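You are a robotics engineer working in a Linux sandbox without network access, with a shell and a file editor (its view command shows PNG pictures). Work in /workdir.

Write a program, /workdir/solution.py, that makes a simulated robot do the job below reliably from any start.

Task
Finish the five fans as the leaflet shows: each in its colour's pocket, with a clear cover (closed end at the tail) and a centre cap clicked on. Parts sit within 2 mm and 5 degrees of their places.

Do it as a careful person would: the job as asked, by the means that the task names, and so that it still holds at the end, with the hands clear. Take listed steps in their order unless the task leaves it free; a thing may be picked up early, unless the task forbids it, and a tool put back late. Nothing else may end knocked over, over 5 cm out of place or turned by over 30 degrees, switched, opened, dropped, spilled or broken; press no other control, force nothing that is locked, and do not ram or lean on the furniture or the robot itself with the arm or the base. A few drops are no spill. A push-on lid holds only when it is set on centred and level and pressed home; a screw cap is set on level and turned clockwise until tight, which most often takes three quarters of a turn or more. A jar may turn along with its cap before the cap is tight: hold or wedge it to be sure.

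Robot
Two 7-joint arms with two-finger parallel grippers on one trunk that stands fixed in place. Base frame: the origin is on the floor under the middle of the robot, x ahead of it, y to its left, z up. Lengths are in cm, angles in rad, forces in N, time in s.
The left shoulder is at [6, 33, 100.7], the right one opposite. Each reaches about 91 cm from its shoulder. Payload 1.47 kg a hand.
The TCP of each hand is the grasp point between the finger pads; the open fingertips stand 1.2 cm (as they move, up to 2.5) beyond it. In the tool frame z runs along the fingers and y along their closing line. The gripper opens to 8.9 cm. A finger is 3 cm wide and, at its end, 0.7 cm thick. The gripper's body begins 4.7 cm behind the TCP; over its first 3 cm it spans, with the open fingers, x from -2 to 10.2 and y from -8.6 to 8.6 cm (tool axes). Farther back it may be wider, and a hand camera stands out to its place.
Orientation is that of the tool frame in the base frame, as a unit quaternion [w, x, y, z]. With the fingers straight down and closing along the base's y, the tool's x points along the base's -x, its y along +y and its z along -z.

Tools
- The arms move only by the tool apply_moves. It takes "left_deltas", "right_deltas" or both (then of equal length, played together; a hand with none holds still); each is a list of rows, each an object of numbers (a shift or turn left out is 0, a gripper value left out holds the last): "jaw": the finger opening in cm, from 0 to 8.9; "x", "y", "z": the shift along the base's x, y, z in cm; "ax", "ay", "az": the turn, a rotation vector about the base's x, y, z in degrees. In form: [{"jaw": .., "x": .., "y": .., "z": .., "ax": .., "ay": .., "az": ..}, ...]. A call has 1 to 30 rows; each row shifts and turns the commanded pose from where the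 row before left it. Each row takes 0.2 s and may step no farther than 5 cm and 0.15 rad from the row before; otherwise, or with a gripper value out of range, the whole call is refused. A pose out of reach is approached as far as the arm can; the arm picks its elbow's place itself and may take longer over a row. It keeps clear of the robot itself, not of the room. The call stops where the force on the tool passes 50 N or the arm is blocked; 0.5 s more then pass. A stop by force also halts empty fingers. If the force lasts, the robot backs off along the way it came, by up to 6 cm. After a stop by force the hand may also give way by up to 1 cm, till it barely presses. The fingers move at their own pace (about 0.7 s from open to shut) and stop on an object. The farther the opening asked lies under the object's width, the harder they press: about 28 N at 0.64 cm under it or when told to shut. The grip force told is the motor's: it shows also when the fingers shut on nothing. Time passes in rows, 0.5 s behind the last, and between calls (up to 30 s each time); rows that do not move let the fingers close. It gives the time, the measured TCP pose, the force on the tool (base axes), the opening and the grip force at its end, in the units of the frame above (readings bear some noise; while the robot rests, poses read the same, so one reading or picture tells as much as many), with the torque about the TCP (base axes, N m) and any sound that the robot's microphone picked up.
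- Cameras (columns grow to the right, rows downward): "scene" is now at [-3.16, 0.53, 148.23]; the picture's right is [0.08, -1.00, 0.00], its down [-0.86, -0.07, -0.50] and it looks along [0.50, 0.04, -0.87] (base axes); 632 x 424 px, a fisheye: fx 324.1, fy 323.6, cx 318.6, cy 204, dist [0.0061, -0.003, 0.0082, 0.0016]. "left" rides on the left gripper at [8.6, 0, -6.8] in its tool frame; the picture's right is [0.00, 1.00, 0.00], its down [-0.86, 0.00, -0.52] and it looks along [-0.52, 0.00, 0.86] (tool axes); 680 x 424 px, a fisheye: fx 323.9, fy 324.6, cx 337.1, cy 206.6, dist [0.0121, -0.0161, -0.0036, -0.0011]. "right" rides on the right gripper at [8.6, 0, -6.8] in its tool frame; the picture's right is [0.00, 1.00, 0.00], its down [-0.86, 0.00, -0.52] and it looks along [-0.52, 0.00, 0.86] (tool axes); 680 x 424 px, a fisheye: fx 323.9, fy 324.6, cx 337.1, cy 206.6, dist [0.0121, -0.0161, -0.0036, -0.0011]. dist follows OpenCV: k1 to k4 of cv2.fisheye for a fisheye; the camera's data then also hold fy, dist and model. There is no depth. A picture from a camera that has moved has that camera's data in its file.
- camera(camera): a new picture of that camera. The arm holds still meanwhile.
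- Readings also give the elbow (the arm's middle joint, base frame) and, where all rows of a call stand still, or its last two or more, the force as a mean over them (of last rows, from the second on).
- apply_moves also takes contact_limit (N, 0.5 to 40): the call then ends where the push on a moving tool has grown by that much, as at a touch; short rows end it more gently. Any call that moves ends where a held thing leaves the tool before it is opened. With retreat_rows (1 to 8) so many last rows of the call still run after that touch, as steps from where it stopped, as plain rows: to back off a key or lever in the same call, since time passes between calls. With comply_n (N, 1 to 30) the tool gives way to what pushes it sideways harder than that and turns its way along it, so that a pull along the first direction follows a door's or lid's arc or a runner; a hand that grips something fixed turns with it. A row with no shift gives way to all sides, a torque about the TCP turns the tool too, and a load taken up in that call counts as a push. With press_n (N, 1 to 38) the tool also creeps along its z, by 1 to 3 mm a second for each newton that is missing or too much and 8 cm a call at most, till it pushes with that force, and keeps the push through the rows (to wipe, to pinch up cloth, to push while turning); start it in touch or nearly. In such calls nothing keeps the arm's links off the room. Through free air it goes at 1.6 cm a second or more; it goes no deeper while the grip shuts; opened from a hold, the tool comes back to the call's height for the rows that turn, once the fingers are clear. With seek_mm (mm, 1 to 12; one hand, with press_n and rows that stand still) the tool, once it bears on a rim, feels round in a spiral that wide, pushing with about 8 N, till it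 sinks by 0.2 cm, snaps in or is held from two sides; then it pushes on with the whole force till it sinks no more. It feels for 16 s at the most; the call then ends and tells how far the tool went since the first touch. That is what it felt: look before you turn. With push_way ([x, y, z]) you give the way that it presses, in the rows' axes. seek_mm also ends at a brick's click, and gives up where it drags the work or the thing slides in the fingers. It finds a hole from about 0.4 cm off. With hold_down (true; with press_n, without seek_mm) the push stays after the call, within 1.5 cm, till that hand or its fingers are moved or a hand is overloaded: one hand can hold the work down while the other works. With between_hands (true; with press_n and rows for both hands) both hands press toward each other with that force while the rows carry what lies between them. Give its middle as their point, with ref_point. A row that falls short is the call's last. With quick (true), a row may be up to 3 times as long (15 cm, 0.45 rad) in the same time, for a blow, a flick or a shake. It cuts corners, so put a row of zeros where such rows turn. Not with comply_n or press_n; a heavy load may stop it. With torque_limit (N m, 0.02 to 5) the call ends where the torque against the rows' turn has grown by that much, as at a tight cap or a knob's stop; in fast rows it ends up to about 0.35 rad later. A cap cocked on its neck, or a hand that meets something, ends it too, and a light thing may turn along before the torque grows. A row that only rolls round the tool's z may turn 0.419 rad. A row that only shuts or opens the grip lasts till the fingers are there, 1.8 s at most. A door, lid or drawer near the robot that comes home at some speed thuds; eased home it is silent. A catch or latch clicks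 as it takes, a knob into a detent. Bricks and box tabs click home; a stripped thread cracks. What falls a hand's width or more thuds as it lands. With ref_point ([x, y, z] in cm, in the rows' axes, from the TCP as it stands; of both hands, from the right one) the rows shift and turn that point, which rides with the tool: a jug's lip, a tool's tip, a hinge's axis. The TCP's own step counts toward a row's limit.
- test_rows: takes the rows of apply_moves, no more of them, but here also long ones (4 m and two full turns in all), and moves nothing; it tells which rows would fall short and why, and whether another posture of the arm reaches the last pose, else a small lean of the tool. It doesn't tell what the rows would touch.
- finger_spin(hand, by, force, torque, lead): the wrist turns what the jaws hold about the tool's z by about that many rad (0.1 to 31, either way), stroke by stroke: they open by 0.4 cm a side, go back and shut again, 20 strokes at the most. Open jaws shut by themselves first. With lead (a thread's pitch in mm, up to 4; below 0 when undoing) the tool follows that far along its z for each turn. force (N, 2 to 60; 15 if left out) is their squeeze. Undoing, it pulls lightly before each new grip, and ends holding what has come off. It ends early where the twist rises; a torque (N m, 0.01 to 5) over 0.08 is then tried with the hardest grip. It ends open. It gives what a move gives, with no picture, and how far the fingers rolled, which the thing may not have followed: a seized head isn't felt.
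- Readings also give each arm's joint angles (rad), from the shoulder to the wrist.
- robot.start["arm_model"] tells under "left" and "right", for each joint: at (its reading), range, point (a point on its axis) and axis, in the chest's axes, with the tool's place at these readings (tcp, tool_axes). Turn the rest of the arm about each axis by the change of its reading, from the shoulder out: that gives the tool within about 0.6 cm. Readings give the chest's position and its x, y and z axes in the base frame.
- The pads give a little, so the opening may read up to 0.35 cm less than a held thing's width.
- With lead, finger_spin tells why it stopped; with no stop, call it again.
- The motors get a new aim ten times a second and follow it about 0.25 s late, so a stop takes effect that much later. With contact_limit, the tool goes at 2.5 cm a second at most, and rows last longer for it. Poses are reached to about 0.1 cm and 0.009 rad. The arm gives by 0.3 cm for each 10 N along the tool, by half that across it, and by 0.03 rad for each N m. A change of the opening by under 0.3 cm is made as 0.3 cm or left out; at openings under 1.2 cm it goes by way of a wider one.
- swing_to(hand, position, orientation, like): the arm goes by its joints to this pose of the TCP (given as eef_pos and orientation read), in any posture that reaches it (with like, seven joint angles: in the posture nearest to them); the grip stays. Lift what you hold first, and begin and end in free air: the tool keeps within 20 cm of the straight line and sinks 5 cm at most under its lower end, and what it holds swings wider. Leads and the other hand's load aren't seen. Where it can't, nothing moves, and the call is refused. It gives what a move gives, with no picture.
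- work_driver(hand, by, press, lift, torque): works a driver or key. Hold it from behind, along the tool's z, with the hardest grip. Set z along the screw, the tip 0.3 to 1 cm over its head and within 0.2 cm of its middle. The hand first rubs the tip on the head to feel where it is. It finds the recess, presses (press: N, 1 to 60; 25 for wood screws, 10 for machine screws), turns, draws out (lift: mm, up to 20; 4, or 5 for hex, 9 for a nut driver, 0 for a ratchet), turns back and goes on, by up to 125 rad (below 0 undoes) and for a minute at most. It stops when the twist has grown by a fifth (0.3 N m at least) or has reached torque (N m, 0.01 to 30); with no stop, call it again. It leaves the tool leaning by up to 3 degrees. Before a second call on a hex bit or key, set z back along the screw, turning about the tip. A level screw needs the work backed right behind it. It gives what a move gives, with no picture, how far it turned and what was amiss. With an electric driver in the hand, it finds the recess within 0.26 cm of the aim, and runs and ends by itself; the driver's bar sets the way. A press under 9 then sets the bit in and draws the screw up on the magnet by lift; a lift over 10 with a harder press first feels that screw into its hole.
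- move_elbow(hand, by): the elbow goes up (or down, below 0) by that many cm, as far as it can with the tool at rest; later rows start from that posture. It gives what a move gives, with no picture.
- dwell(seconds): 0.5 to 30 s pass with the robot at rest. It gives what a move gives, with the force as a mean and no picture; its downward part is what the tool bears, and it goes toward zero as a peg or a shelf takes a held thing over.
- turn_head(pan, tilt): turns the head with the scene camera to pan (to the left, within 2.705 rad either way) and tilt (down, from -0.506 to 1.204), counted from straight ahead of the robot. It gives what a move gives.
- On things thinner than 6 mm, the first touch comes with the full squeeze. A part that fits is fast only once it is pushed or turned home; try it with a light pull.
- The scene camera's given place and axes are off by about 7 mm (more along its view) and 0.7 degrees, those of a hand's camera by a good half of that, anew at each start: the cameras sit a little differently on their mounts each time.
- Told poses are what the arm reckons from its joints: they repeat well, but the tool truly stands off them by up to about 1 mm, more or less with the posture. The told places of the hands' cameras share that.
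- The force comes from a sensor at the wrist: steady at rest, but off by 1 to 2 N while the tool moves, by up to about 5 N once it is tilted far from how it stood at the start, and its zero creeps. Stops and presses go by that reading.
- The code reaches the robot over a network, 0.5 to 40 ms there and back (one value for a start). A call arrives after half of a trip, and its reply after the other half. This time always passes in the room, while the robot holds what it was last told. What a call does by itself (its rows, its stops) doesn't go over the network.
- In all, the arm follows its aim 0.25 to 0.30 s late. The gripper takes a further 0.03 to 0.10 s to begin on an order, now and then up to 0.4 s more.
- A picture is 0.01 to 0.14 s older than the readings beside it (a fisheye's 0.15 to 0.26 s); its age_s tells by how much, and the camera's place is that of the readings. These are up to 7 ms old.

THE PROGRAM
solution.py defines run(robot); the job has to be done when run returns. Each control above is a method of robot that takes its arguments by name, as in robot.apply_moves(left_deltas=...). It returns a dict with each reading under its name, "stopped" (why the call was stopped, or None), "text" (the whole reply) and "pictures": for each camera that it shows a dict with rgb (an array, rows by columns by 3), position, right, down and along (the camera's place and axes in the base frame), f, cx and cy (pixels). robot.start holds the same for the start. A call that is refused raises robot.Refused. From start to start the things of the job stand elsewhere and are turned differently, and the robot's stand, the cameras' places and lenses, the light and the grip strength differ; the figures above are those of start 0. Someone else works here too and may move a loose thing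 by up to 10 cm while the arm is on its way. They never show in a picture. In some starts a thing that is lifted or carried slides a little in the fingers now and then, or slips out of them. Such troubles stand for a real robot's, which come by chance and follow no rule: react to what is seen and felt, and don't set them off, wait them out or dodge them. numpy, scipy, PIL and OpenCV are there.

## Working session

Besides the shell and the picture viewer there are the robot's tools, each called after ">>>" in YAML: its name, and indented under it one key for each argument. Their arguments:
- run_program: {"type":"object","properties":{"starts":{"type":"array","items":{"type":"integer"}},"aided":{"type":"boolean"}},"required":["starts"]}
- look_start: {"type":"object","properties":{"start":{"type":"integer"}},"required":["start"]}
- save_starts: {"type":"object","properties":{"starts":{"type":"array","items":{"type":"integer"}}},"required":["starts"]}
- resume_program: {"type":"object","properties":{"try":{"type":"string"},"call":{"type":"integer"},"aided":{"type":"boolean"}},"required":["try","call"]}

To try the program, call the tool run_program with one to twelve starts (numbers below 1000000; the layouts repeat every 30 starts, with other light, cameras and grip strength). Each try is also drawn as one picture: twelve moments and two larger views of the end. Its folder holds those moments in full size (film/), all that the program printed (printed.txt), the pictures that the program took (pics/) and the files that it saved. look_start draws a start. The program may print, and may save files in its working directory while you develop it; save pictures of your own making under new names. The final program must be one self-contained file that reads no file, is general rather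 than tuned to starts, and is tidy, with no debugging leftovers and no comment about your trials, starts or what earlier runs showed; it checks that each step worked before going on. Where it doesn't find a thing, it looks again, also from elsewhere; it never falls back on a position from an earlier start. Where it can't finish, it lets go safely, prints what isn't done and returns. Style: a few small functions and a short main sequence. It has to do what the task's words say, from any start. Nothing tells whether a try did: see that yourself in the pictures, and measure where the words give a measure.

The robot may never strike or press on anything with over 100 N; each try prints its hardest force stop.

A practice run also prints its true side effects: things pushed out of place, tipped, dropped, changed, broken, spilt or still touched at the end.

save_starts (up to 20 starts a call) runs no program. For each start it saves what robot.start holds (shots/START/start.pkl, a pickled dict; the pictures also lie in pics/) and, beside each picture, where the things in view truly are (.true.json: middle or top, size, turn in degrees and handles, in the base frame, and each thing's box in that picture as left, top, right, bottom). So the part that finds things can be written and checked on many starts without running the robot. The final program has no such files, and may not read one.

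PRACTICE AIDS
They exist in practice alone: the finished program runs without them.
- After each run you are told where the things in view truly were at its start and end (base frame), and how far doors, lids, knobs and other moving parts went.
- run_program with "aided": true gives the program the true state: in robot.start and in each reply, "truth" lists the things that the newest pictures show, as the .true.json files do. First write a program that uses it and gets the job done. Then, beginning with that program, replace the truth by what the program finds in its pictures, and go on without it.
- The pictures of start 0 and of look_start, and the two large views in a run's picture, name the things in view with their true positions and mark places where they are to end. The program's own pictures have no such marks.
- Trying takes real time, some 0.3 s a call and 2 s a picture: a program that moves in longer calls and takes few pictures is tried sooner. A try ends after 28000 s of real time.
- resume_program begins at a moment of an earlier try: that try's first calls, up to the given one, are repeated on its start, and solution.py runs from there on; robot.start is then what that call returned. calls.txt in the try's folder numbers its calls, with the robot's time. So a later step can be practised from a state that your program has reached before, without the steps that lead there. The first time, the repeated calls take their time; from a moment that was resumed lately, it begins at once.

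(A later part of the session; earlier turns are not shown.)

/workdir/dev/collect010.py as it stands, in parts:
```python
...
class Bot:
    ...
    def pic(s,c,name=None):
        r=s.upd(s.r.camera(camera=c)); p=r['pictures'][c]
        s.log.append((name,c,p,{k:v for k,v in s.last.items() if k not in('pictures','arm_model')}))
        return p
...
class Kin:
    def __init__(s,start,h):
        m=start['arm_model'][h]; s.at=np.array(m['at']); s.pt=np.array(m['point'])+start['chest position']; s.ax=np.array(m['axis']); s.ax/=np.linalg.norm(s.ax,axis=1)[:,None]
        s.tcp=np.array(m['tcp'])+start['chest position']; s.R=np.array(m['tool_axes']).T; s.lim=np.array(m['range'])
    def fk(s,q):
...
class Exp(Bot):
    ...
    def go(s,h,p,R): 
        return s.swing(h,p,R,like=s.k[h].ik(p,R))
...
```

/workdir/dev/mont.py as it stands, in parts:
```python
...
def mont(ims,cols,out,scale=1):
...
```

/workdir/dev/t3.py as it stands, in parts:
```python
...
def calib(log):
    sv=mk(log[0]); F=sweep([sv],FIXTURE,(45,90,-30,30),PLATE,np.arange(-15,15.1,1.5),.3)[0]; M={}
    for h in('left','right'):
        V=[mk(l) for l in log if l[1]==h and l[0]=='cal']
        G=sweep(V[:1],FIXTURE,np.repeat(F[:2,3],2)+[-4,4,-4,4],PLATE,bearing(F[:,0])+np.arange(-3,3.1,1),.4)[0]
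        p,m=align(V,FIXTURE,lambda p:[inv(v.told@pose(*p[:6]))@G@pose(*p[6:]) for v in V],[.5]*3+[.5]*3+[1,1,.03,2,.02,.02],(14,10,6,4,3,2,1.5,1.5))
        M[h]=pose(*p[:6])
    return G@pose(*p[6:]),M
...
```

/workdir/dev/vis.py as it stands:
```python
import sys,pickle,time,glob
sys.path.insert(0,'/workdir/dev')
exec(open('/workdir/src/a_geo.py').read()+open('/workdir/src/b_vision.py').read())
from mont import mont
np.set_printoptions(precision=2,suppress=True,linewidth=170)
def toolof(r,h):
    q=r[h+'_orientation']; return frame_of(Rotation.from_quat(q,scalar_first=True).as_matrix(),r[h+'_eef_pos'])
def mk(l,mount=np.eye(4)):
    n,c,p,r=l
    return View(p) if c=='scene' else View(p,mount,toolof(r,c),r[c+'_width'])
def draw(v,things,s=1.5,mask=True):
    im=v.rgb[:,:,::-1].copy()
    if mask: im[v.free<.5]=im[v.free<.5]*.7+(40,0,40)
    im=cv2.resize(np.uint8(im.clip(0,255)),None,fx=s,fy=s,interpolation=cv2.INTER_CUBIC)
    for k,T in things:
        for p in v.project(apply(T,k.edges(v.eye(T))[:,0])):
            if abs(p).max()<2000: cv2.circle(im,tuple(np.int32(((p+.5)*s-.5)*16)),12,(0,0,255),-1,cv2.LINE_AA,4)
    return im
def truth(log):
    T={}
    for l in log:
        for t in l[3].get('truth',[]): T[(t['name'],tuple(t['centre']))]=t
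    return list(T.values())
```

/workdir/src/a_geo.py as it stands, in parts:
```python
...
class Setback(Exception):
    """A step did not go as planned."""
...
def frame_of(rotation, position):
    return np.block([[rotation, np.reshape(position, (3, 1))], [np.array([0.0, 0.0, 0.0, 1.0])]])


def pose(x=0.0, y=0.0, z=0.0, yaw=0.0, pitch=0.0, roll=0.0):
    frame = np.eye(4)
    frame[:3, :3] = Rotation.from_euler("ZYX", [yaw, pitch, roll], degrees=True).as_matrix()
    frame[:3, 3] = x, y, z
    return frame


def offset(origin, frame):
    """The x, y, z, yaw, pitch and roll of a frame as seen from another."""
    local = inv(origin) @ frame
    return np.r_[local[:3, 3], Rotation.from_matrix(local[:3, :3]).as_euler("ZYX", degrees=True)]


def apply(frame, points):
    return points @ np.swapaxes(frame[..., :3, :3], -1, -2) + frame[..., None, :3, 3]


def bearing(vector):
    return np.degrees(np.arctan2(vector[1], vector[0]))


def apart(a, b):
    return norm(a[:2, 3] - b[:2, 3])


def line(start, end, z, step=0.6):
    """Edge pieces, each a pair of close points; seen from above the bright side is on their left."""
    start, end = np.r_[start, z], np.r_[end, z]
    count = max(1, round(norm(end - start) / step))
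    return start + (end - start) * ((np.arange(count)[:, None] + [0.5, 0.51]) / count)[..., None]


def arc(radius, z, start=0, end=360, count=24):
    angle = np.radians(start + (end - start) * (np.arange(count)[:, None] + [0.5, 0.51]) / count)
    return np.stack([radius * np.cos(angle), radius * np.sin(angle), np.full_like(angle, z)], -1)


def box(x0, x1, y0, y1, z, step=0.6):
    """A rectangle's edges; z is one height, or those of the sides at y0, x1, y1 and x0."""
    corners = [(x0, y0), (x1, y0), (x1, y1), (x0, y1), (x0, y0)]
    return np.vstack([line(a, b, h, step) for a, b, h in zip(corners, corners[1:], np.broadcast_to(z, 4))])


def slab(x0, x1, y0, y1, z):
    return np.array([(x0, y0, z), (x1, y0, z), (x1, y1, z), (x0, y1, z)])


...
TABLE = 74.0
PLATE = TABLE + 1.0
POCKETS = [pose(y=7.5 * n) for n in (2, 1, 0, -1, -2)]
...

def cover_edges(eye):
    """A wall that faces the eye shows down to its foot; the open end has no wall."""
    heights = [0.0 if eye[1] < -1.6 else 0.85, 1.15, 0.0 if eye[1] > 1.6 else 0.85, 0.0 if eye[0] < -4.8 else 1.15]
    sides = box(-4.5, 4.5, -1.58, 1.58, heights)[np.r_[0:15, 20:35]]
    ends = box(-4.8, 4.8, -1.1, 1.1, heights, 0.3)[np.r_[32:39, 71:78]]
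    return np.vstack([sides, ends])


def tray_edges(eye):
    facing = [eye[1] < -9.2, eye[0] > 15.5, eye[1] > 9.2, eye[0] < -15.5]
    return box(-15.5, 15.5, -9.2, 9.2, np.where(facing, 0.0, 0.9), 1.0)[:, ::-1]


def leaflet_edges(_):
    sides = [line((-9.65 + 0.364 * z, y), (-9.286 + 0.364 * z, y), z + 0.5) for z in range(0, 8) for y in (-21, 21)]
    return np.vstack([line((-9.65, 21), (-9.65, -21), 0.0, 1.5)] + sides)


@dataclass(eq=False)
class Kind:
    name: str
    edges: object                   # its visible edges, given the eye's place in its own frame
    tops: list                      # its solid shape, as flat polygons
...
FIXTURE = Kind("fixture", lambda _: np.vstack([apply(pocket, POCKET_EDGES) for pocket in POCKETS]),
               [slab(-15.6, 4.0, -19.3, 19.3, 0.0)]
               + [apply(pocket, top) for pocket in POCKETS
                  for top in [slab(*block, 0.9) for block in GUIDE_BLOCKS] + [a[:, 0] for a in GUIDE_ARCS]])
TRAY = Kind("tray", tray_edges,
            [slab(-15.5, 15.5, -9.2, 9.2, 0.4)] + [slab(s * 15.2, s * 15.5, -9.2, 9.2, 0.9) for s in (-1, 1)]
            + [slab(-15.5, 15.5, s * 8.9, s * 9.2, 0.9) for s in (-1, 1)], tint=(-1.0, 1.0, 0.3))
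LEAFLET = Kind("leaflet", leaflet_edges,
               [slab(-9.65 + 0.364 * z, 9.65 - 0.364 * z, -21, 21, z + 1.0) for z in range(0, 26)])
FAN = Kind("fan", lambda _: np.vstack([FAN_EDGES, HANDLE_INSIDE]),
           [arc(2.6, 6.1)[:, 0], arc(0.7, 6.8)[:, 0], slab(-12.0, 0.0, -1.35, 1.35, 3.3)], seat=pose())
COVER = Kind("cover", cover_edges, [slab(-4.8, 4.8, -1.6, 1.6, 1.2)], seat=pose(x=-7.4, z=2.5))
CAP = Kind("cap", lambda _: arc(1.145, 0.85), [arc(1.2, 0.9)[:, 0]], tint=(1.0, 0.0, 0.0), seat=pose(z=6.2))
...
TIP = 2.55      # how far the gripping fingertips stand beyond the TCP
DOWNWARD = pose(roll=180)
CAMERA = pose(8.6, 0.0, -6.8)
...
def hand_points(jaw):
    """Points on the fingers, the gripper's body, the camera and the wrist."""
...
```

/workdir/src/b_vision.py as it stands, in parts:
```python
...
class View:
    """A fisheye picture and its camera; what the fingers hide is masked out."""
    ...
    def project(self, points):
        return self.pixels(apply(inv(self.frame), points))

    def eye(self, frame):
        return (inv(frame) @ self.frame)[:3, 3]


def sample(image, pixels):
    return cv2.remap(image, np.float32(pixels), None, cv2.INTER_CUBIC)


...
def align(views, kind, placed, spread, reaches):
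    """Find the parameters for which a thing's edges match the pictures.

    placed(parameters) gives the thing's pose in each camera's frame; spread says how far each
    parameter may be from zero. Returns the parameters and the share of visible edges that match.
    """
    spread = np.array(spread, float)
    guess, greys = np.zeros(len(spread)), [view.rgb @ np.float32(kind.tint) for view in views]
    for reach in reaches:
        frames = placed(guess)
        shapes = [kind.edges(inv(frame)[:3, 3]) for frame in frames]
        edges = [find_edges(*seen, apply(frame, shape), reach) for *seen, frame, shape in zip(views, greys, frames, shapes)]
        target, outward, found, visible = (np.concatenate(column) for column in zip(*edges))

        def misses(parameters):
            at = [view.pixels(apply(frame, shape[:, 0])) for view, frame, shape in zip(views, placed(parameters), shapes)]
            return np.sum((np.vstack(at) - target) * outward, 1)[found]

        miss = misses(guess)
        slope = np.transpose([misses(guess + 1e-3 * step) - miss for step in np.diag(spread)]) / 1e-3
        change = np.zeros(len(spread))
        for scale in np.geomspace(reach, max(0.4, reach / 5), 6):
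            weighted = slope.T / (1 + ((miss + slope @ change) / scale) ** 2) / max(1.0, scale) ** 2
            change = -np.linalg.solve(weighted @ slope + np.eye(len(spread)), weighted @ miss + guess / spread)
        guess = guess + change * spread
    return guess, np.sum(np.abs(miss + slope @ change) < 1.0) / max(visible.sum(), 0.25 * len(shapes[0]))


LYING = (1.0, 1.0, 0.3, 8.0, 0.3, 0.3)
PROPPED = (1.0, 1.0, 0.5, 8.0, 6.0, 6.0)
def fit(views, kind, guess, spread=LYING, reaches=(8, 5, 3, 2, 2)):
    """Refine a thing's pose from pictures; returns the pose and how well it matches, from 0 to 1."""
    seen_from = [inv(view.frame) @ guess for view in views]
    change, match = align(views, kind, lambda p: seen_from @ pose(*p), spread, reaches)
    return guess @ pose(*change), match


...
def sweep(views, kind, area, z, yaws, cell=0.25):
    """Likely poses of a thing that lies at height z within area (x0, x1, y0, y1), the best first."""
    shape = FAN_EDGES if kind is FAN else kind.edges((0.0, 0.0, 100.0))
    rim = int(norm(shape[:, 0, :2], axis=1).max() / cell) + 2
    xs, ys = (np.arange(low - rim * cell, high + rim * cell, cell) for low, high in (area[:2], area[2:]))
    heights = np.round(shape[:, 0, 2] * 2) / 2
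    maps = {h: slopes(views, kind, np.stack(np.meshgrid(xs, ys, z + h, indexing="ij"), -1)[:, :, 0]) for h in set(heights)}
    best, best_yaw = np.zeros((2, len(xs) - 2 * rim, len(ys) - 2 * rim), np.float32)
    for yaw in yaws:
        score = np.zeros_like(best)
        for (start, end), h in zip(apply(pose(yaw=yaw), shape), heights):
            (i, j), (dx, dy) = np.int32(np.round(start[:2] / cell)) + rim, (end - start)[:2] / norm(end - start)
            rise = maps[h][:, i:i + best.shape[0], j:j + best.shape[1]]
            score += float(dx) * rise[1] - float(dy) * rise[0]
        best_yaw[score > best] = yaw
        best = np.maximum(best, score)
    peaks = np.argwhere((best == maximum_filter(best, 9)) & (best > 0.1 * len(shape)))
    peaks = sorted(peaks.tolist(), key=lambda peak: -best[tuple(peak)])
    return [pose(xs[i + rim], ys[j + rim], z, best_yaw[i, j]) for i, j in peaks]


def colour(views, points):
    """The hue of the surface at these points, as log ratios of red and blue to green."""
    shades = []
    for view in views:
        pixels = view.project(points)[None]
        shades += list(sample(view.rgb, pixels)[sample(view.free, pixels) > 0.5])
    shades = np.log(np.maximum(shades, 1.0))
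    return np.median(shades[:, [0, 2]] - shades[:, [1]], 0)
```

```bash
cd /workdir && python3 - <<'E'
import re
s=open('src/a_geo.py').read()
a=s.index('def cover_edges'); b=s.index('def tray_edges')
s=s[:a]+'''def cover_edges(eye):
    """A wall that faces the eye shows down to its foot, a grazed one blurs; the open end has no wall."""
    edges = [line((4.78, -1.1), (4.78, 1.1), 1.08, 0.25),
             line((-4.81, 1.1), (-4.81, -1.1), 0.0 if eye[0] < -4.8 else 1.12, 0.25)]
    for side in (1, -1):
        slant = (side * eye[1] - 1.6) / abs(eye[2])
        if not 0.12 < slant < 0.4:
            y, z = (1.55, 1.0) if slant < 0.4 else (1.6, 0.0)
            edges.append(line((side * 4.5, side * y), (-side * 4.5, side * y), z, 0.75))
    return np.vstack(edges)


'''+s[b:]
a=s.index('def leaflet_edges'); b=s.index('@dataclass(eq=False)\nclass Kind')
s=s[:a]+'''def leaflet_edges(_):
    foot = line((-9.65, 21), (-9.65, -21), 0.0, 1.5)
    left, right = (line((-9.65, y), (-7.0, y), 0.0, 0.3) for y in (21, -21))
    sides = np.vstack([left[:, ::-1], right])
    sides[..., 2] = (sides[..., 0] + 9.65) / 0.364
    return np.vstack([foot, sides])


'''+s[b:]
open('src/a_geo.py','w').write(s)
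s=open('src/b_vision.py').read()
a=s.index('    best, best_yaw = np.zeros'); b=s.index('def colour')
s=s[:a]+'''    rows, columns = len(xs) - 2 * rim, len(ys) - 2 * rim
    scores = np.zeros((len(yaws), rows, columns), np.float32)
    for score, yaw in zip(scores, yaws):
        for (start, end), h in zip(apply(pose(yaw=yaw), shape), heights):
            (i, j), (dx, dy) = np.int32(np.round(start[:2] / cell)) + rim, (end - start)[:2] / norm(end - start)
            rise = maps[h][:, i:i + rows, j:j + columns]
            score += float(dx) * rise[1] - float(dy) * rise[0]
    peaks = np.argwhere((scores == maximum_filter(scores, 9, mode=("wrap", "nearest", "nearest"))) & (scores > 0))
    peaks = peaks[np.argsort(-scores[tuple(peaks.T)])]
    return [pose(xs[i + rim], ys[j + rim], z, yaws[k]) for k, i, j in peaks[:60]]


'''+s[b:]
open('src/b_vision.py','w').write(s)
E
python3 dev/t3.py 2 9 | grep -v tray | cut -c1-260; cat > dev/t2.py <<'E'
exec(open('dev/t3.py').read().split("if __name__")[0])
ims=[]
for s in(1,17,26):
    log=pickle.load(open(f'runs/010_start{s}/log.pkl','rb')); F,M=calib(log); v=mk(log[0])
    xs=np.arange(45,-55,-.25); ys=np.arange(90,-80,-.25)
    g=np.stack(np.meshgrid(xs+F[0,3],ys+F[1,3],74.,indexing='ij'),-1)[:,:,0]
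    im=np.uint8(sample(v.rgb,v.project(g)).clip(0,255))[:,:,::-1].copy()
    for k in range(0,400,40): cv2.line(im,(0,k+20),(680,k+20),(0,255,255) if k==160 else (0,120,255),1)
    for k in range(0,680,40): cv2.line(im,(k,0),(k,400),(0,255,255) if k==360 else (0,120,255),1)
    ims.append(im)
mont(ims,2,'v/a.png')
E
python3 dev/t2.py
```

```text
runs/010_start15/log.pkl
  leaflet 26 1.1 0.1s 0.77 (0.1 -0.1 0.5 -0)
  fan 60 1.0 0.4s 0.93 (0.1 0.1 0.1 1) | 0.58 (0.1 0.1 0.1 -79) | 0.64 (0.1 0.1 0.1 -41) | 0.55 (0.1 0.1 0.1 -100) | 0.52 (0.1 0.1 0.1 -169) | 0.66 (0.1 0.1 0.1 -128) | 0.84 (-0.1 -0.1 0.2 0) | 0.56 (0.1 0.1 0.1 99) | 0.60 (0.1 0.1 0.1 48)
  cover 60 0.2 0.5s 0.97/0.84 (0.0 -0.0 -0.0 -0) | 0.94/0.82 (0.0 -0.0 -0.0 -0) | 0.99/0.79 (0.0 -0.0 -0.0 -1) | 0.98/0.93 (0.0 -0.0 0.0 0) | 0.96/0.92 (0.0 0.1 0.1 0) | 0.44/0.32 x | 0.65/0.57 (0.8 -0.0 -0.1 179) | 0.62/0.58 x | 0.41/0.38 x
  cap 60 0.1 0.2s 1.00 (0.1 0.1 0.2 -0) | 1.00 (-0.1 0.0 0.2 0) | 0.93 (0.0 -0.0 -0.0 0) | 0.89 (0.0 0.0 0.0 0) | 0.93 (-0.0 -0.0 -0.0 0) | 0.53 x | 0.42 x | 0.35 x | 0.32 x
runs/010_start17/log.pkl
  leaflet 22 1.1 0.1s 0.84 (0.1 -0.0 0.3 -0)
  fan 60 0.9 0.4s 0.91 (0.0 -0.0 0.0 1) | 0.93 (0.1 -0.0 0.0 -0) | 0.94 (0.1 -0.0 -0.0 -0) | 0.89 (-0.1 -0.0 0.0 1) | 0.42 (0.1 -0.0 0.0 66) | 0.54 (0.1 -0.0 0.0 105) | 0.59 (0.1 -0.0 0.0 -110) | 0.45 (0.0 0.0 -0.0 98) | 0.39 (0.1 -0.0 0.0 169)
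  cover 60 0.2 0.6s 0.95/0.72 (0.0 0.0 -0.0 -0) | 0.95/0.82 (0.0 0.1 -0.0 -0) | 0.95/0.92 (-0.1 0.0 0.1 -179) | 0.97/0.73 (-0.0 0.0 0.0 0) | 0.99/0.79 (-0.0 0.0 -0.0 -0) | 0.47/0.40 x | 0.50/0.44 x | 0.42/0.35 x | 0.56/0.54 x
  cap 60 0.1 0.3s 1.00 (-0.0 -0.1 0.0 -0) | 0.98 (-0.0 0.0 -0.0 0) | 1.00 (0.0 -0.0 -0.0 0) | 0.98 (-0.0 0.0 0.0 0) | 0.90 (-0.0 -0.0 0.0 0) | 0.55 x | 0.56 x | 0.31 x | 0.34 x
runs/010_start26/log.pkl
  leaflet 22 1.2 0.1s 0.76 (0.0 0.1 0.3 0)
  fan 60 0.9 0.4s 0.88 (0.0 0.1 -0.1 -0) | 0.93 (-0.2 0.1 -0.0 0) | 0.91 (-0.1 -0.1 -0.2 -0) | 0.96 (-0.1 0.1 -0.0 0) | 0.38 (0.2 0.1 -0.3 -123) | 0.37 (-0.1 -0.5 0.5 105) | 0.33 (-0.1 -0.3 0.1 88) | 0.52 (0.1 0.1 -0.1 162) | 0.94 (-0.1 0.1 -0.1 0)
  cover 60 0.2 0.5s 1.00/0.78 (-0.0 0.0 -0.0 -0) | 1.00/0.99 (0.0 -0.0 0.0 0) | 0.98/0.81 (-0.1 -0.0 -0.0 -0) | 1.00/0.80 (-0.1 -0.0 -0.1 -0) | 0.99/0.87 (0.0 -0.0 0.0 -0) | 0.41/0.37 x | 0.60/0.51 x | 0.50/0.39 x | 0.39/0.35 x
  cap 60 0.1 0.2s 1.00 (0.0 -0.1 -0.0 0) | 0.98 (0.1 0.0 -0.0 0) | 1.00 (-0.1 0.0 0.0 0) | 1.00 (-0.0 -0.0 -0.0 0) | 0.99 (-0.0 -0.0 -0.0 -0) | 0.57 x | 0.57 x | 0.48 x | 0.33 x
runs/010_start28/log.pkl
  leaflet 34 1.1 0.1s 0.82 (0.0 0.0 0.4 0)
  fan 60 0.9 0.4s 0.92 (-0.0 0.1 0.0 0) | 0.96 (0.1 -0.0 0.1 -0) | 0.89 (-0.1 -0.0 0.1 -0) | 0.59 (0.0 0.0 0.0 -55) | 0.55 (0.0 0.0 0.0 -86) | 0.46 (-0.0 0.1 0.0 99) | 0.92 (0.0 0.1 0.1 0) | 0.39 (-0.0 0.1 0.0 170) | 0.60 (0.1 -0.0 0.1 137)
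  cover 60 0.2 0.5s 0.96/0.83 (0.0 0.1 -0.0 -0) | 1.00/0.81 (0.0 0.0 -0.0 0) | 0.98/0.80 (0.0 0.0 0.0 0) | 1.00/0.83 (0.0 0.0 0.0 -0) | 0.65/0.58 (0.1 -0.8 0.4 -0) | 0.52/0.52 x | 0.48/0.44 x | 0.51/0.48 x | 0.44/0.35 x
  cap 60 0.1 0.2s 1.00 (-0.1 -0.0 0.0 0) | 0.93 (-0.0 0.0 0.0 0) | 0.97 (-0.0 -0.0 0.0 -0) | 0.99 (-0.0 -0.0 -0.1 0) | 0.94 (-0.0 0.0 0.0 0) | 0.54 x | 0.57 x | 0.33 x | 0.55 x
runs/010_start3/log.pkl
  leaflet 25 1.2 0.1s 0.66 (0.1 0.0 0.3 -0)
  fan 60 0.9 0.4s 0.78 (0.1 -0.0 0.0 0) | 0.78 (-0.0 0.0 0.1 0) | 0.49 (0.1 0.0 0.0 88) | 0.81 (-0.1 0.0 0.1 -1) | 0.34 (-0.1 -0.0 -0.0 -31) | 0.64 (0.1 0.0 0.1 14) | 0.28 (0.1 -0.0 0.1 78) | 0.58 (0.1 0.0 0.1 -75) | 0.47 (-0.1 0.0 0.1 -100)
  cover 60 0.3 0.6s 1.00/0.81 (0.0 0.1 -0.1 0) | 0.97/0.79 (0.1 0.1 -0.1 0) | 0.90/0.73 (0.0 0.1 -0.1 0) | 1.00/0.77 (0.1 0.1 -0.1 -0) | 0.99/0.82 (0.2 0.1 -0.0 -0) | 0.46/0.41 x | 0.46/0.32 x | 0.44/0.44 x | 0.57/0.48 x
  cap 60 0.1 0.2s 1.00 (-0.0 0.0 -0.0 0) | 1.00 (0.0 -0.0 -0.0 -0) | 1.00 (0.0 -0.1 -0.1 0) | 1.00 (0.0 0.0 -0.1 -0) | 0.94 (0.0 0.0 -0.1 -0) | 0.47 x | 0.54 x | 0.33 x | 0.30 x
runs/010_start7/log.pkl
  leaflet 24 1.1 0.1s 0.64 (0.0 -0.1 0.3 -0)
  fan 60 0.9 0.4s 0.91 (0.1 0.1 0.1 1) | 0.95 (0.1 -0.1 0.1 0) | 0.38 (0.1 0.1 0.1 45) | 0.91 (0.1 -0.1 0.1 -0) | 0.56 (-0.1 0.2 0.3 -3) | 0.49 (-0.1 0.1 0.1 129) | 0.42 (-0.1 0.1 0.1 -84) | 0.38 (0.1 0.1 0.1 160) | 0.59 (0.2 0.1 0.0 -154)
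  cover 60 0.2 0.5s 0.99/0.79 (-0.0 0.1 -0.0 -0) | 0.93/0.77 (0.0 0.1 -0.0 -0) | 0.96/0.83 (0.0 0.1 -0.0 -0) | 1.00/0.85 (-0.0 0.1 -0.0 -0) | 1.00/1.00 (-0.1 -0.1 0.0 -180) | 0.48/0.48 x | 0.45/0.34 x | 0.64/0.54 x | 0.42/0.37 x
  cap 60 0.1 0.2s 1.00 (0.2 0.1 0.2 -0) | 1.00 (-0.1 0.0 -0.0 0) | 1.00 (-0.1 0.0 0.0 0) | 0.99 (-0.0 -0.0 0.0 0) | 1.00 (-0.1 0.2 0.0 -0) | 0.54 x | 0.60 x | 0.33 x | 0.33 x
runs/010_start8/log.pkl
  leaflet 28 1.2 0.1s 0.82 (0.2 0.1 0.4 1)
  fan 60 0.9 0.5s 0.89 (-0.0 -0.0 0.0 -0) | 0.82 (-0.1 0.1 -0.1 0) | 0.86 (0.0 0.1 0.0 0) | 0.95 (0.1 -0.0 0.0 0) | 0.93 (0.1 -0.0 0.1 1) | 0.34 (-0.1 0.1 -0.0 113) | 0.30 (-0.0 -0.1 0.1 91) | 0.40 (-0.1 0.1 -0.0 134) | 0.26 (-0.1 0.0 -0.0 72)
  cover 60 0.2 0.6s 1.00/0.78 (0.1 -0.2 -0.0 0) | 0.91/0.78 (0.1 -0.1 -0.0 0) | 0.89/0.70 (0.1 -0.1 -0.0 0) | 0.98/0.81 (0.1 -0.1 0.0 0) | 0.93/0.80 (0.3 0.0 0.1 -0) | 0.35/0.34 x | 0.37/0.35 x | 0.65/0.48 x | 0.39/0.31 x
  cap 60 0.1 0.2s 1.00 (-0.1 0.2 0.2 0) | 1.00 (-0.2 0.1 0.0 0) | 1.00 (-0.2 0.0 0.0 0) | 1.00 (0.2 0.0 0.0 0) | 1.00 (0.2 -0.0 0.0 -0) | 0.55 x | 0.58 x | 0.30 x | 0.32 x
```

View /workdir/v/a.png

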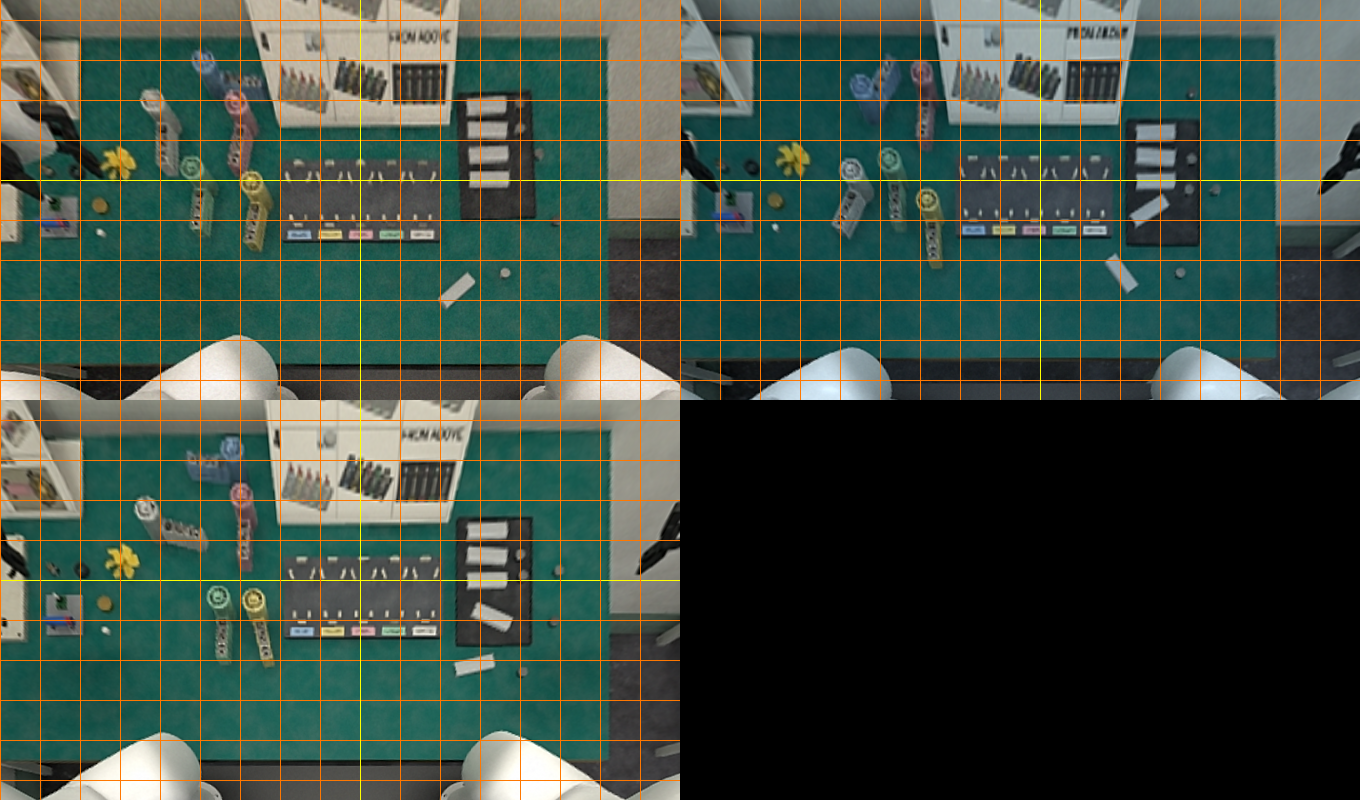

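```bash
cd /workdir && sed -i 's/for k, i, j in peaks\[:60\]\]/for k, i, j in peaks[:200]]/' src/b_vision.py && cat > src/c_arm.py <<'E'


# ---------------------------------------------------------------- the arms

def raised(frame, height):
    return pose(z=height) @ frame


class Arm:
    """One arm: its kinematics, its last readings and its elementary moves."""

    def __init__(self, robot, name):
        self.robot, self.name = robot, name
        model = robot.start["arm_model"][name]
        chest = frame_of(np.transpose(robot.start["chest axes"]), robot.start["chest position"])
        self.pivots, self.axes = apply(chest, np.array(model["point"])), model["axis"] @ chest[:3, :3].T
        self.axes /= norm(self.axes, axis=1, keepdims=True)
        self.model_joints, self.limits = np.array(model["at"]), np.transpose(model["range"])
        self.model_tool = chest @ frame_of(np.transpose(model["tool_axes"]), model["tcp"])
        self.twists = np.zeros((7, 4, 4))
        self.twists[:, :3, :3], self.twists[:, :3, 3] = np.cross(np.eye(3), self.axes[:, None]), np.cross(self.pivots, self.axes)
        self.shoulder = self.pivots[0]
        self.mount = np.eye(4)      # the hand camera's true place, seen from its told place
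        self.load = self.hold = None    # the thing in the fingers, and the tool's pose in its frame
        self.snapped = False
        self.read(robot.start)

    def read(self, reply):
        turn = Rotation.from_quat(np.roll(reply[f"{self.name}_orientation"], -1)).as_matrix()
        self.tool = frame_of(turn, reply[f"{self.name}_eef_pos"])
        self.jaw, self.joints = reply[f"{self.name}_width"], np.array(reply[f"{self.name}_joint angles"])
        self.snapped |= "snap" in reply["text"]
        if self.load and "left the tool" in (reply.get("stopped") or ""):
            self.load = None
            raise Setback("the part slipped out of the fingers")
        return reply

    def postures(self, tools):
        """Joint angles for many tool poses, with the arm as flat as it can be; NaN if out of reach."""
        azimuth = np.radians(bearing((tools[:, :3, 3] - self.shoulder).T))
        spin = azimuth - np.arctan2(tools[:, 0, 1], -tools[:, 1, 1])
        joints = np.tile([0.0, 0.6, 0.0, 1.7, 0.0, 0.5, 0.0], (len(tools), 1))
        joints[:, [0, 6]] = np.sign(self.axes[0, 2]) * np.c_[azimuth, (spin + np.pi) % (2 * np.pi) - np.pi]
        for _ in range(24):
            angles = (joints - self.model_joints)[..., None, None]
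            links = np.eye(4) + np.sin(angles) * self.twists + (1 - np.cos(angles)) * (self.twists @ self.twists)
            for k in range(1, 7):
                links[:, k] = links[:, k - 1] @ links[:, k]
            tool = links[:, 6] @ self.model_tool
            axes, pivots = (links[..., :3, :3] @ self.axes[..., None])[..., 0], apply(links, self.pivots[:, None])[:, :, 0]
            effect = np.concatenate([np.cross(axes, tool[:, None, :3, 3] - pivots) / 30, axes], 2).swapaxes(1, 2)
            error = np.c_[(tools - tool)[:, :3, 3] / 30, np.cross(tool[:, :3, :3], tools[:, :3, :3], axis=1).sum(2) / 2]
            relax = (-0.7 * joints * [0, 0, 1, 0, 1, 0, 0])[..., None]
            gram = effect @ effect.swapaxes(1, 2) + 1e-4 * np.eye(6)
            step = (relax + effect.swapaxes(1, 2) @ np.linalg.solve(gram, error[..., None] - effect @ relax))[..., 0]
            joints += step / np.maximum(1, np.abs(step).max(1, keepdims=True) / 0.4)
        good = np.all((joints > self.limits[0] + 0.08) & (joints < self.limits[1] - 0.08), 1) & (norm(error, axis=1) < 4e-3)
        return np.where((good & (joints[:, 3] > 0.55) & (joints[:, 3] < 2.9))[:, None], joints, np.nan)

    def strain(self, tools):
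        """How awkward each tool pose is, mainly by how straight the elbow is; infinite if out of reach."""
        joints = self.postures(tools)
        return np.nan_to_num(3 * np.maximum(1.3 - joints[:, 3], 0) ** 2 + 0.3 * norm(joints[:, [2, 4]], axis=1), nan=np.inf)

    def rows(self, rows, **options):
        return self.read(self.robot.apply_moves(**{f"{self.name}_deltas": rows}, **options))

    def shift(self, goal, step=2.0, **options):
        """Go straight to a tool pose near by; returns how far above it the tool ended."""
        move = np.r_[(goal - self.tool)[:3, 3], Rotation.from_matrix((goal @ inv(self.tool))[:3, :3]).as_rotvec(degrees=True)]
        count = int(min(30, max(norm(move[:3]) / step, norm(move[3:]) / min(7.0, 7 * step)) + 1))
        self.rows([dict(zip(("x", "y", "z", "ax", "ay", "az"), (move / count).tolist()))] * count, **options)
        return self.tool[2, 3] - goal[2, 3]

    def swing(self, goal, joints):
        turn = np.roll(Rotation.from_matrix(goal[:3, :3]).as_quat(), 1)
        try:
            self.read(self.robot.swing_to(hand=self.name, position=goal[:3, 3].tolist(), orientation=turn.tolist(),
                                          like=joints.tolist()))
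        except self.robot.Refused as e:
            note("refused", e)  #D
            self.shift(goal, 4.0)
        if norm((goal - self.tool)[:3, 3]) > 1.0:
            raise Setback(f"the {self.name} arm was held up on its way")

    def set_jaw(self, opening):
        self.rows([{"jaw": float(opening)}])

    def look(self):
        self.read(self.robot.dwell(seconds=0.5))
        return View(self.read(self.robot.camera(camera=self.name))["pictures"][self.name], self.mount, self.tool, self.jaw)


# ---------------------------------------------------------------- the bench and the ways across it

@dataclass(eq=False)
class Thing:
    kind: Kind
    pose: np.ndarray
    pocket: int = None      # where a fan belongs by its colour


class Bench:
    """The arms, and what is known to stand on the table."""

    def __init__(self, robot):
        self.robot = robot
        self.arms = [Arm(robot, "left"), Arm(robot, "right")]
        self.fixture = None     # its pose
        self.labels = {}        # the hues of the pockets' labels in each arm's camera
        self.furniture, self.loose = [], []
        self.placed = {}        # finished parts by (kind, pocket)

    def seat(self, kind, pocket):
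        return (self.fixture @ POCKETS[pocket] if kind is FAN else self.placed[FAN, pocket].pose) @ kind.seat

    def relief(self, margin, without=None, extra=()):
        """A function that gives the height of whatever stands within margin of each point."""
        cell, corner = 0.12, np.array([0.0, -90.0])
        things = [thing for thing in [*self.furniture, *self.loose, *self.placed.values()] if thing is not without]
        heights = np.full((950, 1550), TABLE, np.float32)
        for top in sorted([apply(t.pose, top) for t in things for top in t.kind.tops] + [*extra], key=lambda top: top[:, 2].max()):
            outline = [np.int32(np.round((top[:, :2] - corner) / cell))[:, ::-1]]
            cv2.fillPoly(heights, outline, top[:, 2].max())
            cv2.polylines(heights, outline, True, top[:, 2].max(), max(1, round(2 * margin / cell)))

        def height_at(points):
            index = np.clip(np.int32(np.round((points[..., :2] - corner) / cell)), 0, np.array(heights.shape) - 1)
            return heights[index[..., 0], index[..., 1]]
        return height_at


def depth_in(relief, frames, points):
    """How deep the points, carried by each of the frames, lie in the relief; below 0 when they are clear."""
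    placed = apply(frames, points)
    return np.max(relief(placed) - placed[..., 2], -1)


def underside(kind):
    """Points on the outline of a part's underside."""
    return np.vstack([line(a[:2], b[:2], 0.0, 0.8)[:, 0] for top in kind.tops for a, b in zip(top, np.roll(top, 1, 0))])


def between(start, goal, turn, shares):
    """Tool poses on the straight way from start to goal, turning by turn about the vertical."""
    shares = np.array(shares)[:, None]
    rest = Rotation.from_matrix((inv(start) @ pose(yaw=-turn) @ goal)[:3, :3]).as_rotvec()
    frames = np.tile(np.eye(4), (len(shares), 1, 1))
    frames[:, :3, :3] = (Rotation.from_rotvec(shares * [0, 0, turn], degrees=True).as_matrix() @ start[:3, :3]
                         @ Rotation.from_rotvec(shares * rest).as_matrix())
    frames[:, :3, 3] = start[:3, 3] + shares * (goal - start)[:3, 3]
    return frames


def route(bench, arm, start, goal, load=None, hold=None):
    """The best way between two tool poses that clears all things, as (pose, joints) steps, or None.

    The way may back out toward the robot first and come in from there. A load is carried low.
    """
    points, stride, gap = hand_points(arm.jaw if load is None else 3.0), 24.0, 2.5
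    if load:
        points, stride, gap = np.vstack([points, apply(inv(hold), underside(load.kind))]), 12.0, 1.0
    relief = bench.relief(gap, load)
    short = (bearing(goal[:, 1]) - bearing(start[:, 1]) + 180) % 360 - 180
    lanes = bench.fixture[0, 3] + np.array([50, 0, -19, -26])
    ways = []
    for out, back, turn in product(set(np.minimum(lanes, start[0, 3])), set(np.minimum(lanes, goal[0, 3])),
                                   (short, short - np.copysign(360, short))):
        corners = [start, pose(x=out - start[0, 3]) @ start, pose(x=back - goal[0, 3]) @ goal, goal]
        fine = [start[None]]
        for a, b, angle in zip(corners, corners[1:], (0, turn, 0)):
            count = int(np.ceil(max(norm((b - a)[:3, 3]) / stride, abs(angle) / stride / 3.5, norm((b - a)[:3, 2]) / 0.6) - 1e-6))
            fine += [between(a, b, angle, np.arange(1, 10 * count + 1) / (10 * count))] if count else []
        fine = np.concatenate(fine)
        if load:
            fine[:, 2, 3] = min(start[2, 3], goal[2, 3])
        lift = maximum_filter(np.maximum(depth_in(relief, fine, points) + gap, 0), 21)[::10]
        steps = fine[::10].copy()
        steps[:, 2, 3] += lift
        steps[[0, -1], 2, 3] = np.maximum(steps[[0, -1], 2, 3], (start[2, 3], goal[2, 3]))
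        length = norm(np.diff(steps[:, :3, 3], axis=0), axis=1) + 2
        ways.append((np.sum(length * (1 + (lift[1:] + lift[:-1]) * (0.3 if load else 0.03))) + abs(turn) / 10, steps))
    for _, steps in sorted(ways, key=lambda way: way[0]):
        steps = np.concatenate([[start], steps, [goal]])
        joints = arm.postures(steps)
        if np.all(np.abs(np.diff(joints[1:], axis=0)) < 2.0):
            return [(step, q) for step, q, before in zip(steps[1:], joints[1:], steps) if norm(step - before) > 0.05]
    return None


def travel(bench, arm, goal):
    steps = route(bench, arm, arm.tool, goal, arm.load, arm.hold)
    if steps is None:
        raise Setback(f"the {arm.name} arm has no clear way")
    for step in steps:
        arm.swing(*step)


def rest_pose(arm):
    side = np.sign(arm.shoulder[1])
    return pose(38, 52 * side, TABLE + 30, 20 * side, -10) @ DOWNWARD


def use(bench, arm):
    """Send the other arm out of the way."""
    for other in bench.arms:
        if other is not arm and apart(other.tool, rest_pose(other)) > 2:
            travel(bench, other, rest_pose(other))
E
cat > src/d_look.py <<'E'


# ---------------------------------------------------------------- looking round

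def aimed(target, distance, yaw, tilt):
    """The tool pose whose camera looks at the target from this distance."""
    tool = pose(*target, yaw, -tilt) @ DOWNWARD
    return tool @ pose(0.52 * distance, 0, -0.86 * distance) @ inv(CAMERA)


def find_fixture(bench):
    """Find the fixture with the head's camera, turning the head if need be."""
    for pan, tilt in [(0.0, 0.9), (0.4, 0.9), (-0.4, 0.9), (0.0, 0.6)]:
        bench.robot.turn_head(pan=pan, tilt=tilt)
        bench.robot.dwell(seconds=0.5)
        view = View(bench.robot.camera(camera="scene")["pictures"]["scene"])
        guesses = sweep([view], FIXTURE, (40, 90, -35, 35), PLATE, np.arange(-21, 22, 1.5), 0.3)[:3]
        found, match = max((fit([view], FIXTURE, guess, (1, 1, 0.1, 2, 0.1, 0.1), (3, 2, 2)) for guess in guesses),
                           key=lambda result: result[1])
        note("fixture", offset(np.eye(4), found), match)  #D
        if match > 0.6:
            bench.fixture = found
            bench.furniture = [Thing(FIXTURE, found), Thing(NEIGHBOUR, found), Thing(LEAFLET, found @ pose(22, 0, -1))]
            return
    raise Setback("the fixture is not to be seen")


def calibrate(bench, arm):
    """Work out how the hand's camera truly sits from views of the empty fixture; returns the views."""
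    use(bench, arm)
    side, views = np.sign(arm.shoulder[1]), []
    for y, distance, yaw, tilt in [(6, 28, -20, 25), (14, 24, -70, 5), (6, 24, -30, 5), (0, 30, -30, 40), (2, 26, 10, 10), (12, 24, 40, 20)]:
        tool = aimed(apply(bench.fixture, np.array([[-7, y * side, 0]]))[0], distance, yaw * side, tilt)
        if route(bench, arm, arm.tool, tool):
            travel(bench, arm, tool)
            views.append(arm.look())
    area = np.repeat(bench.fixture[:2, 3], 2) + [-4, 4, -4, 4]
    guess = sweep(views[:1], FIXTURE, area, PLATE, bearing(bench.fixture[:, 0]) + np.arange(-3, 4), 0.4)[0]
    change, match = align(views, FIXTURE, lambda p: [inv(view.told @ pose(*p[:6])) @ guess @ pose(*p[6:]) for view in views],
                          [0.5] * 6 + [1, 1, 0.02, 2, 0.02, 0.02], (14, 10, 6, 4, 3, 2, 1.5, 1.5))
    note("calibrated", len(views), change, match)  #D
    if len(views) < 3 or match < 0.6:
        raise Setback(f"the {arm.name} camera could not be calibrated")
    arm.mount, bench.fixture = pose(*change[:6]), guess @ pose(*change[6:])
    bench.furniture[0].pose = bench.fixture
    for view in views:
        view.frame = view.told @ arm.mount
    border = box(-15.05, -13.45, -2.55, 2.55, 0.0)[:, 0]
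    bench.labels[arm] = [colour(views, apply(bench.fixture @ pocket, border)) for pocket in POCKETS]
    return views


def find_furniture(bench, views):
    """Find the leaflet behind the fixture and the tray beside it."""
    del bench.furniture[2:]
    for kind, area in (LEAFLET, (12, 34, -12, 12)), (TRAY, (-20, 20, -50, -22)):
        guess = sweep(views, kind, np.repeat(bench.fixture[:2, 3], 2) + area, TABLE, np.arange(-21, 22, 1.5))[0]
        found, match = fit(views, kind, guess, (1, 1, 0.02, 3, 0.02, 0.02))
        note(kind.name, offset(np.eye(4), found), match)  #D
        if match < 0.4:
            raise Setback(f"the {kind.name} is not to be seen")
        bench.furniture.append(Thing(kind, found))


def look_from(bench, arm, target, eye):
    """A view of the target with the camera at eye, or as near to it as the arm can go."""
    outward = (eye - arm.shoulder) * (1, 1, 0)
    relief = bench.relief(3.0)
    for share in np.linspace(0, 1, 9):
        place = eye + share * outward * (50 / norm(outward) - 1)
        tilt = 23 + np.degrees(np.arctan2((target - place) @ outward / norm(outward), (place - target)[2]))
        tool = pose(*place, bearing(outward), -np.clip(tilt, 5, 50)) @ DOWNWARD @ inv(CAMERA)
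        if depth_in(relief, tool, hand_points(arm.jaw)) < -3 and route(bench, arm, arm.tool, tool):
            travel(bench, arm, tool)
            return arm.look()
    raise Setback("there is no place to look from")


def overlap(a, b):
    """Whether two things would take up the same room."""
    outlines = [cv2.convexHull(np.float32(apply(t.pose, underside(t.kind))[:, :2])) for t in (a, b)]
    shared = cv2.intersectConvexConvex(*outlines)[0]
    return shared > 0.3 * min(map(cv2.contourArea, outlines)) and abs(a.pose[2, 3] - b.pose[2, 3]) < 2


def detect(views, kind, area, levels, known):
    """The parts of one kind that the views show within an area, apart from the known things."""
    yaws = {FAN: np.arange(0, 360, 4), COVER: np.arange(0, 180, 6), CAP: [0]}[kind]
    found = []
    for level in levels:
        failures = 0
        for guess in sweep(views, kind, area, TABLE + level, yaws):
            if any(overlap(Thing(kind, guess), thing) for thing in known + [thing for thing, match in found if match > 0.8]):
                continue
            starts = [guess, guess @ pose(yaw=180)] if kind is COVER else [guess]
            spread = LYING if kind is CAP else PROPPED
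            place, match = max((fit(views, kind, start, spread) for start in starts), key=lambda result: result[1])
            found += [(Thing(kind, place), match)] if match > 0.72 else []
            failures += match <= 0.72
            if failures > (25 if kind is FAN else 8):
                break
    parts = []
    for thing, match in sorted(found, key=lambda result: -result[1]):
        if not any(overlap(thing, other) for other in known + parts):
            parts.append(thing)
            check("found %.2f" % match, thing.kind, thing.pose)  #D
    return parts


def survey(bench, spots, levels=(0.2,)):
    """Look at these spots of the table from three sides each, and note the loose parts round them anew."""
    spots = np.array(spots)
    arm = min(bench.arms, key=lambda arm: norm(spots.mean(0) - arm.shoulder[:2]))
    use(bench, arm)
    views = [look_from(bench, arm, np.r_[spot, TABLE], np.r_[spot + side, TABLE + 27])
             for spot in spots for side in [(-15, 0), (5, 14), (5, -14)]]
    low, high = spots.min(0) - 20, spots.max(0) + 20
    high[1] = min(high[1], bench.fixture[1, 3] + 56)
    bench.loose = [thing for thing in bench.loose if np.any((thing.pose[:2, 3] < low + 1) | (thing.pose[:2, 3] > high - 1))]
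    for kind in (FAN, COVER, CAP):
        if sum(thing.kind is kind for thing in [*bench.loose, *bench.placed.values()]) < len(POCKETS):
            parts = detect(views, kind, np.c_[low, high].ravel(), levels, [*bench.loose, *bench.placed.values()])
            for part in parts if kind is FAN else ():
                hue = colour(views, apply(part.pose, arc(2.35, 6.05)[:, 0]))
                part.pocket = int(np.argmin(norm(bench.labels[arm] - hue, axis=1)))
                note("hue", norm(bench.labels[arm] - hue, axis=1))  #D
            bench.loose += parts


def survey_side(bench, side):
    """Survey the table to the left (1) or right (-1) of the fixture, or in front of it (0)."""
    spots = [(-20, 37 * side), (14, 37 * side)] if side else [(-24, 0), (-5, 0)]
    survey(bench, bench.fixture[:2, 3] + spots, (0.2,) if side else (0.2, 1.4))
E
python3 - <<'E'
s=open('/workdir/src/a_geo.py').read()
s=s.replace('''FAN = Kind("fan"''','''NEIGHBOUR = Kind("next workplace", None, [slab(-25, 35, 56.5, 90, 2.0), slab(14, 35, 68, 90, 26.0)])
FAN = Kind("fan"''')
open('/workdir/src/a_geo.py','w').write(s)
E
cat > src/e_plan.py <<'E'


# ---------------------------------------------------------------- choosing a grip

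@dataclass(eq=False)
class Grip:
    hold: np.ndarray        # the tool's pose in the part's frame once the fingers have closed
    approach: np.ndarray    # the same before; the closing fingers line a skew part up
    width: float
    opening: float
    cost: float
    fine: bool              # good enough to put the part in its place with


def make_grip(width, low, contact, along, yaw, tilt, skew=0, roll=0, fine=True, cost=0.0):
    """A grip with the fingers' lowest corner at height low and the pads centred contact above it."""
    lean, slant, tip = np.radians([tilt, abs(skew), abs(roll)])
    back = -contact * np.tan(lean)
    front = min(contact / max(np.tan(lean), 1e-6), 3 / np.cos(lean) + back)
    hand = pose(yaw=yaw) @ pose(-(back + front) / 2, 0, low, pitch=-tilt) @ DOWNWARD @ pose(1.5, 0, -TIP)
    opening = min(8.9, (width + 3 * np.sin(slant)) / np.cos(slant) + (1.4 if width < 4 else 2.6))
    approach = pose(along, 0, np.sin(tip) * (opening / 2 + 0.7), skew, 0, roll) @ hand
    cost += abs(tilt - 10) / 30 + abs(skew) / 12 + abs(roll) / 3
    return Grip(pose(along) @ hand, approach, width, opening, cost, fine and yaw == skew == roll == 0 and tilt <= 30)


@lru_cache
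def grips(kind):
    tilts = (0, 10, 20, 30, 40, 50, 57)
    if kind is CAP:
        return [make_grip(2.4, 0.2, 0.5, 0.0, 0, tilt) for tilt in tilts]
    if kind is COVER:
        return [make_grip(3.2, 0.22, 0.55, along, yaw, tilt, skew, roll, along == 0, abs(along) / 4)
                for along, yaw, tilt, skew, roll in product((0, -2, 2), (0, 180), tilts, (0, -15, 15, -30, 30, -42, 42), (0, -5, 5))]
    return ([make_grip(2.7, 1.0, 1.5, along, yaw, tilt, skew, 0, along > -8, abs(along + 5.5) / 4)
             for along, yaw, tilt, skew in product((-5.5, -7.5, -9.5), (0, 180), tilts, (0, -15, 15, -30, 30))]
            + [make_grip(4.8, 0.6, 2.2, 0.0, yaw, tilt, fine=False, cost=1.5) for yaw, tilt in product(range(0, 360, 15), tilts)])


def options(bench, arm, part, place, choices, lifts=(0.0, 4.0)):
    """For each grip that works with the part at this place: (cost, the part's pose to aim at), by grip."""
    turns = [pose(yaw=yaw) for yaw in range(0, 360, 15 if part.kind is CAP else 360)]
    pairs = list(product(choices, place @ np.array(turns)))
    taking = place is part.pose
    tools = np.array([frame @ (grip.approach if taking else grip.hold) for grip, frame in pairs])
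    costs = np.array([grip.cost for grip, _ in pairs]) + 0.002 * np.abs(bearing(tools[:, :, 0].T))
    costs += np.max([arm.strain(raised(tools, lift)) for lift in lifts], 0)
    head = [apply(place, FAN.tops[0])] if part.kind is FAN else []
    for margin, penalty in (0.1, np.inf), (0.35, 1.0), (0.8, 0.3):
        around, beside_head = bench.relief(margin, part), bench.relief(margin, part, head)
        for k in np.flatnonzero(np.isfinite(costs)):
            grip = pairs[k][0]
            points = np.vstack([hand_points(grip.opening), hand_points(grip.width)])
            blocked = depth_in(beside_head if grip.width < 4 else around, tools[k], points) > -0.08
            if blocked or grip.width > 4 and depth_in(bench.relief_of_handle(place), tools[k], points) > 0:
                costs[k] += penalty
    return {pairs[k][0]: (costs[k], pairs[k][1]) for k in np.argsort(-costs) if np.isfinite(costs[k])}
E
echo
```

```text
(no output)
```

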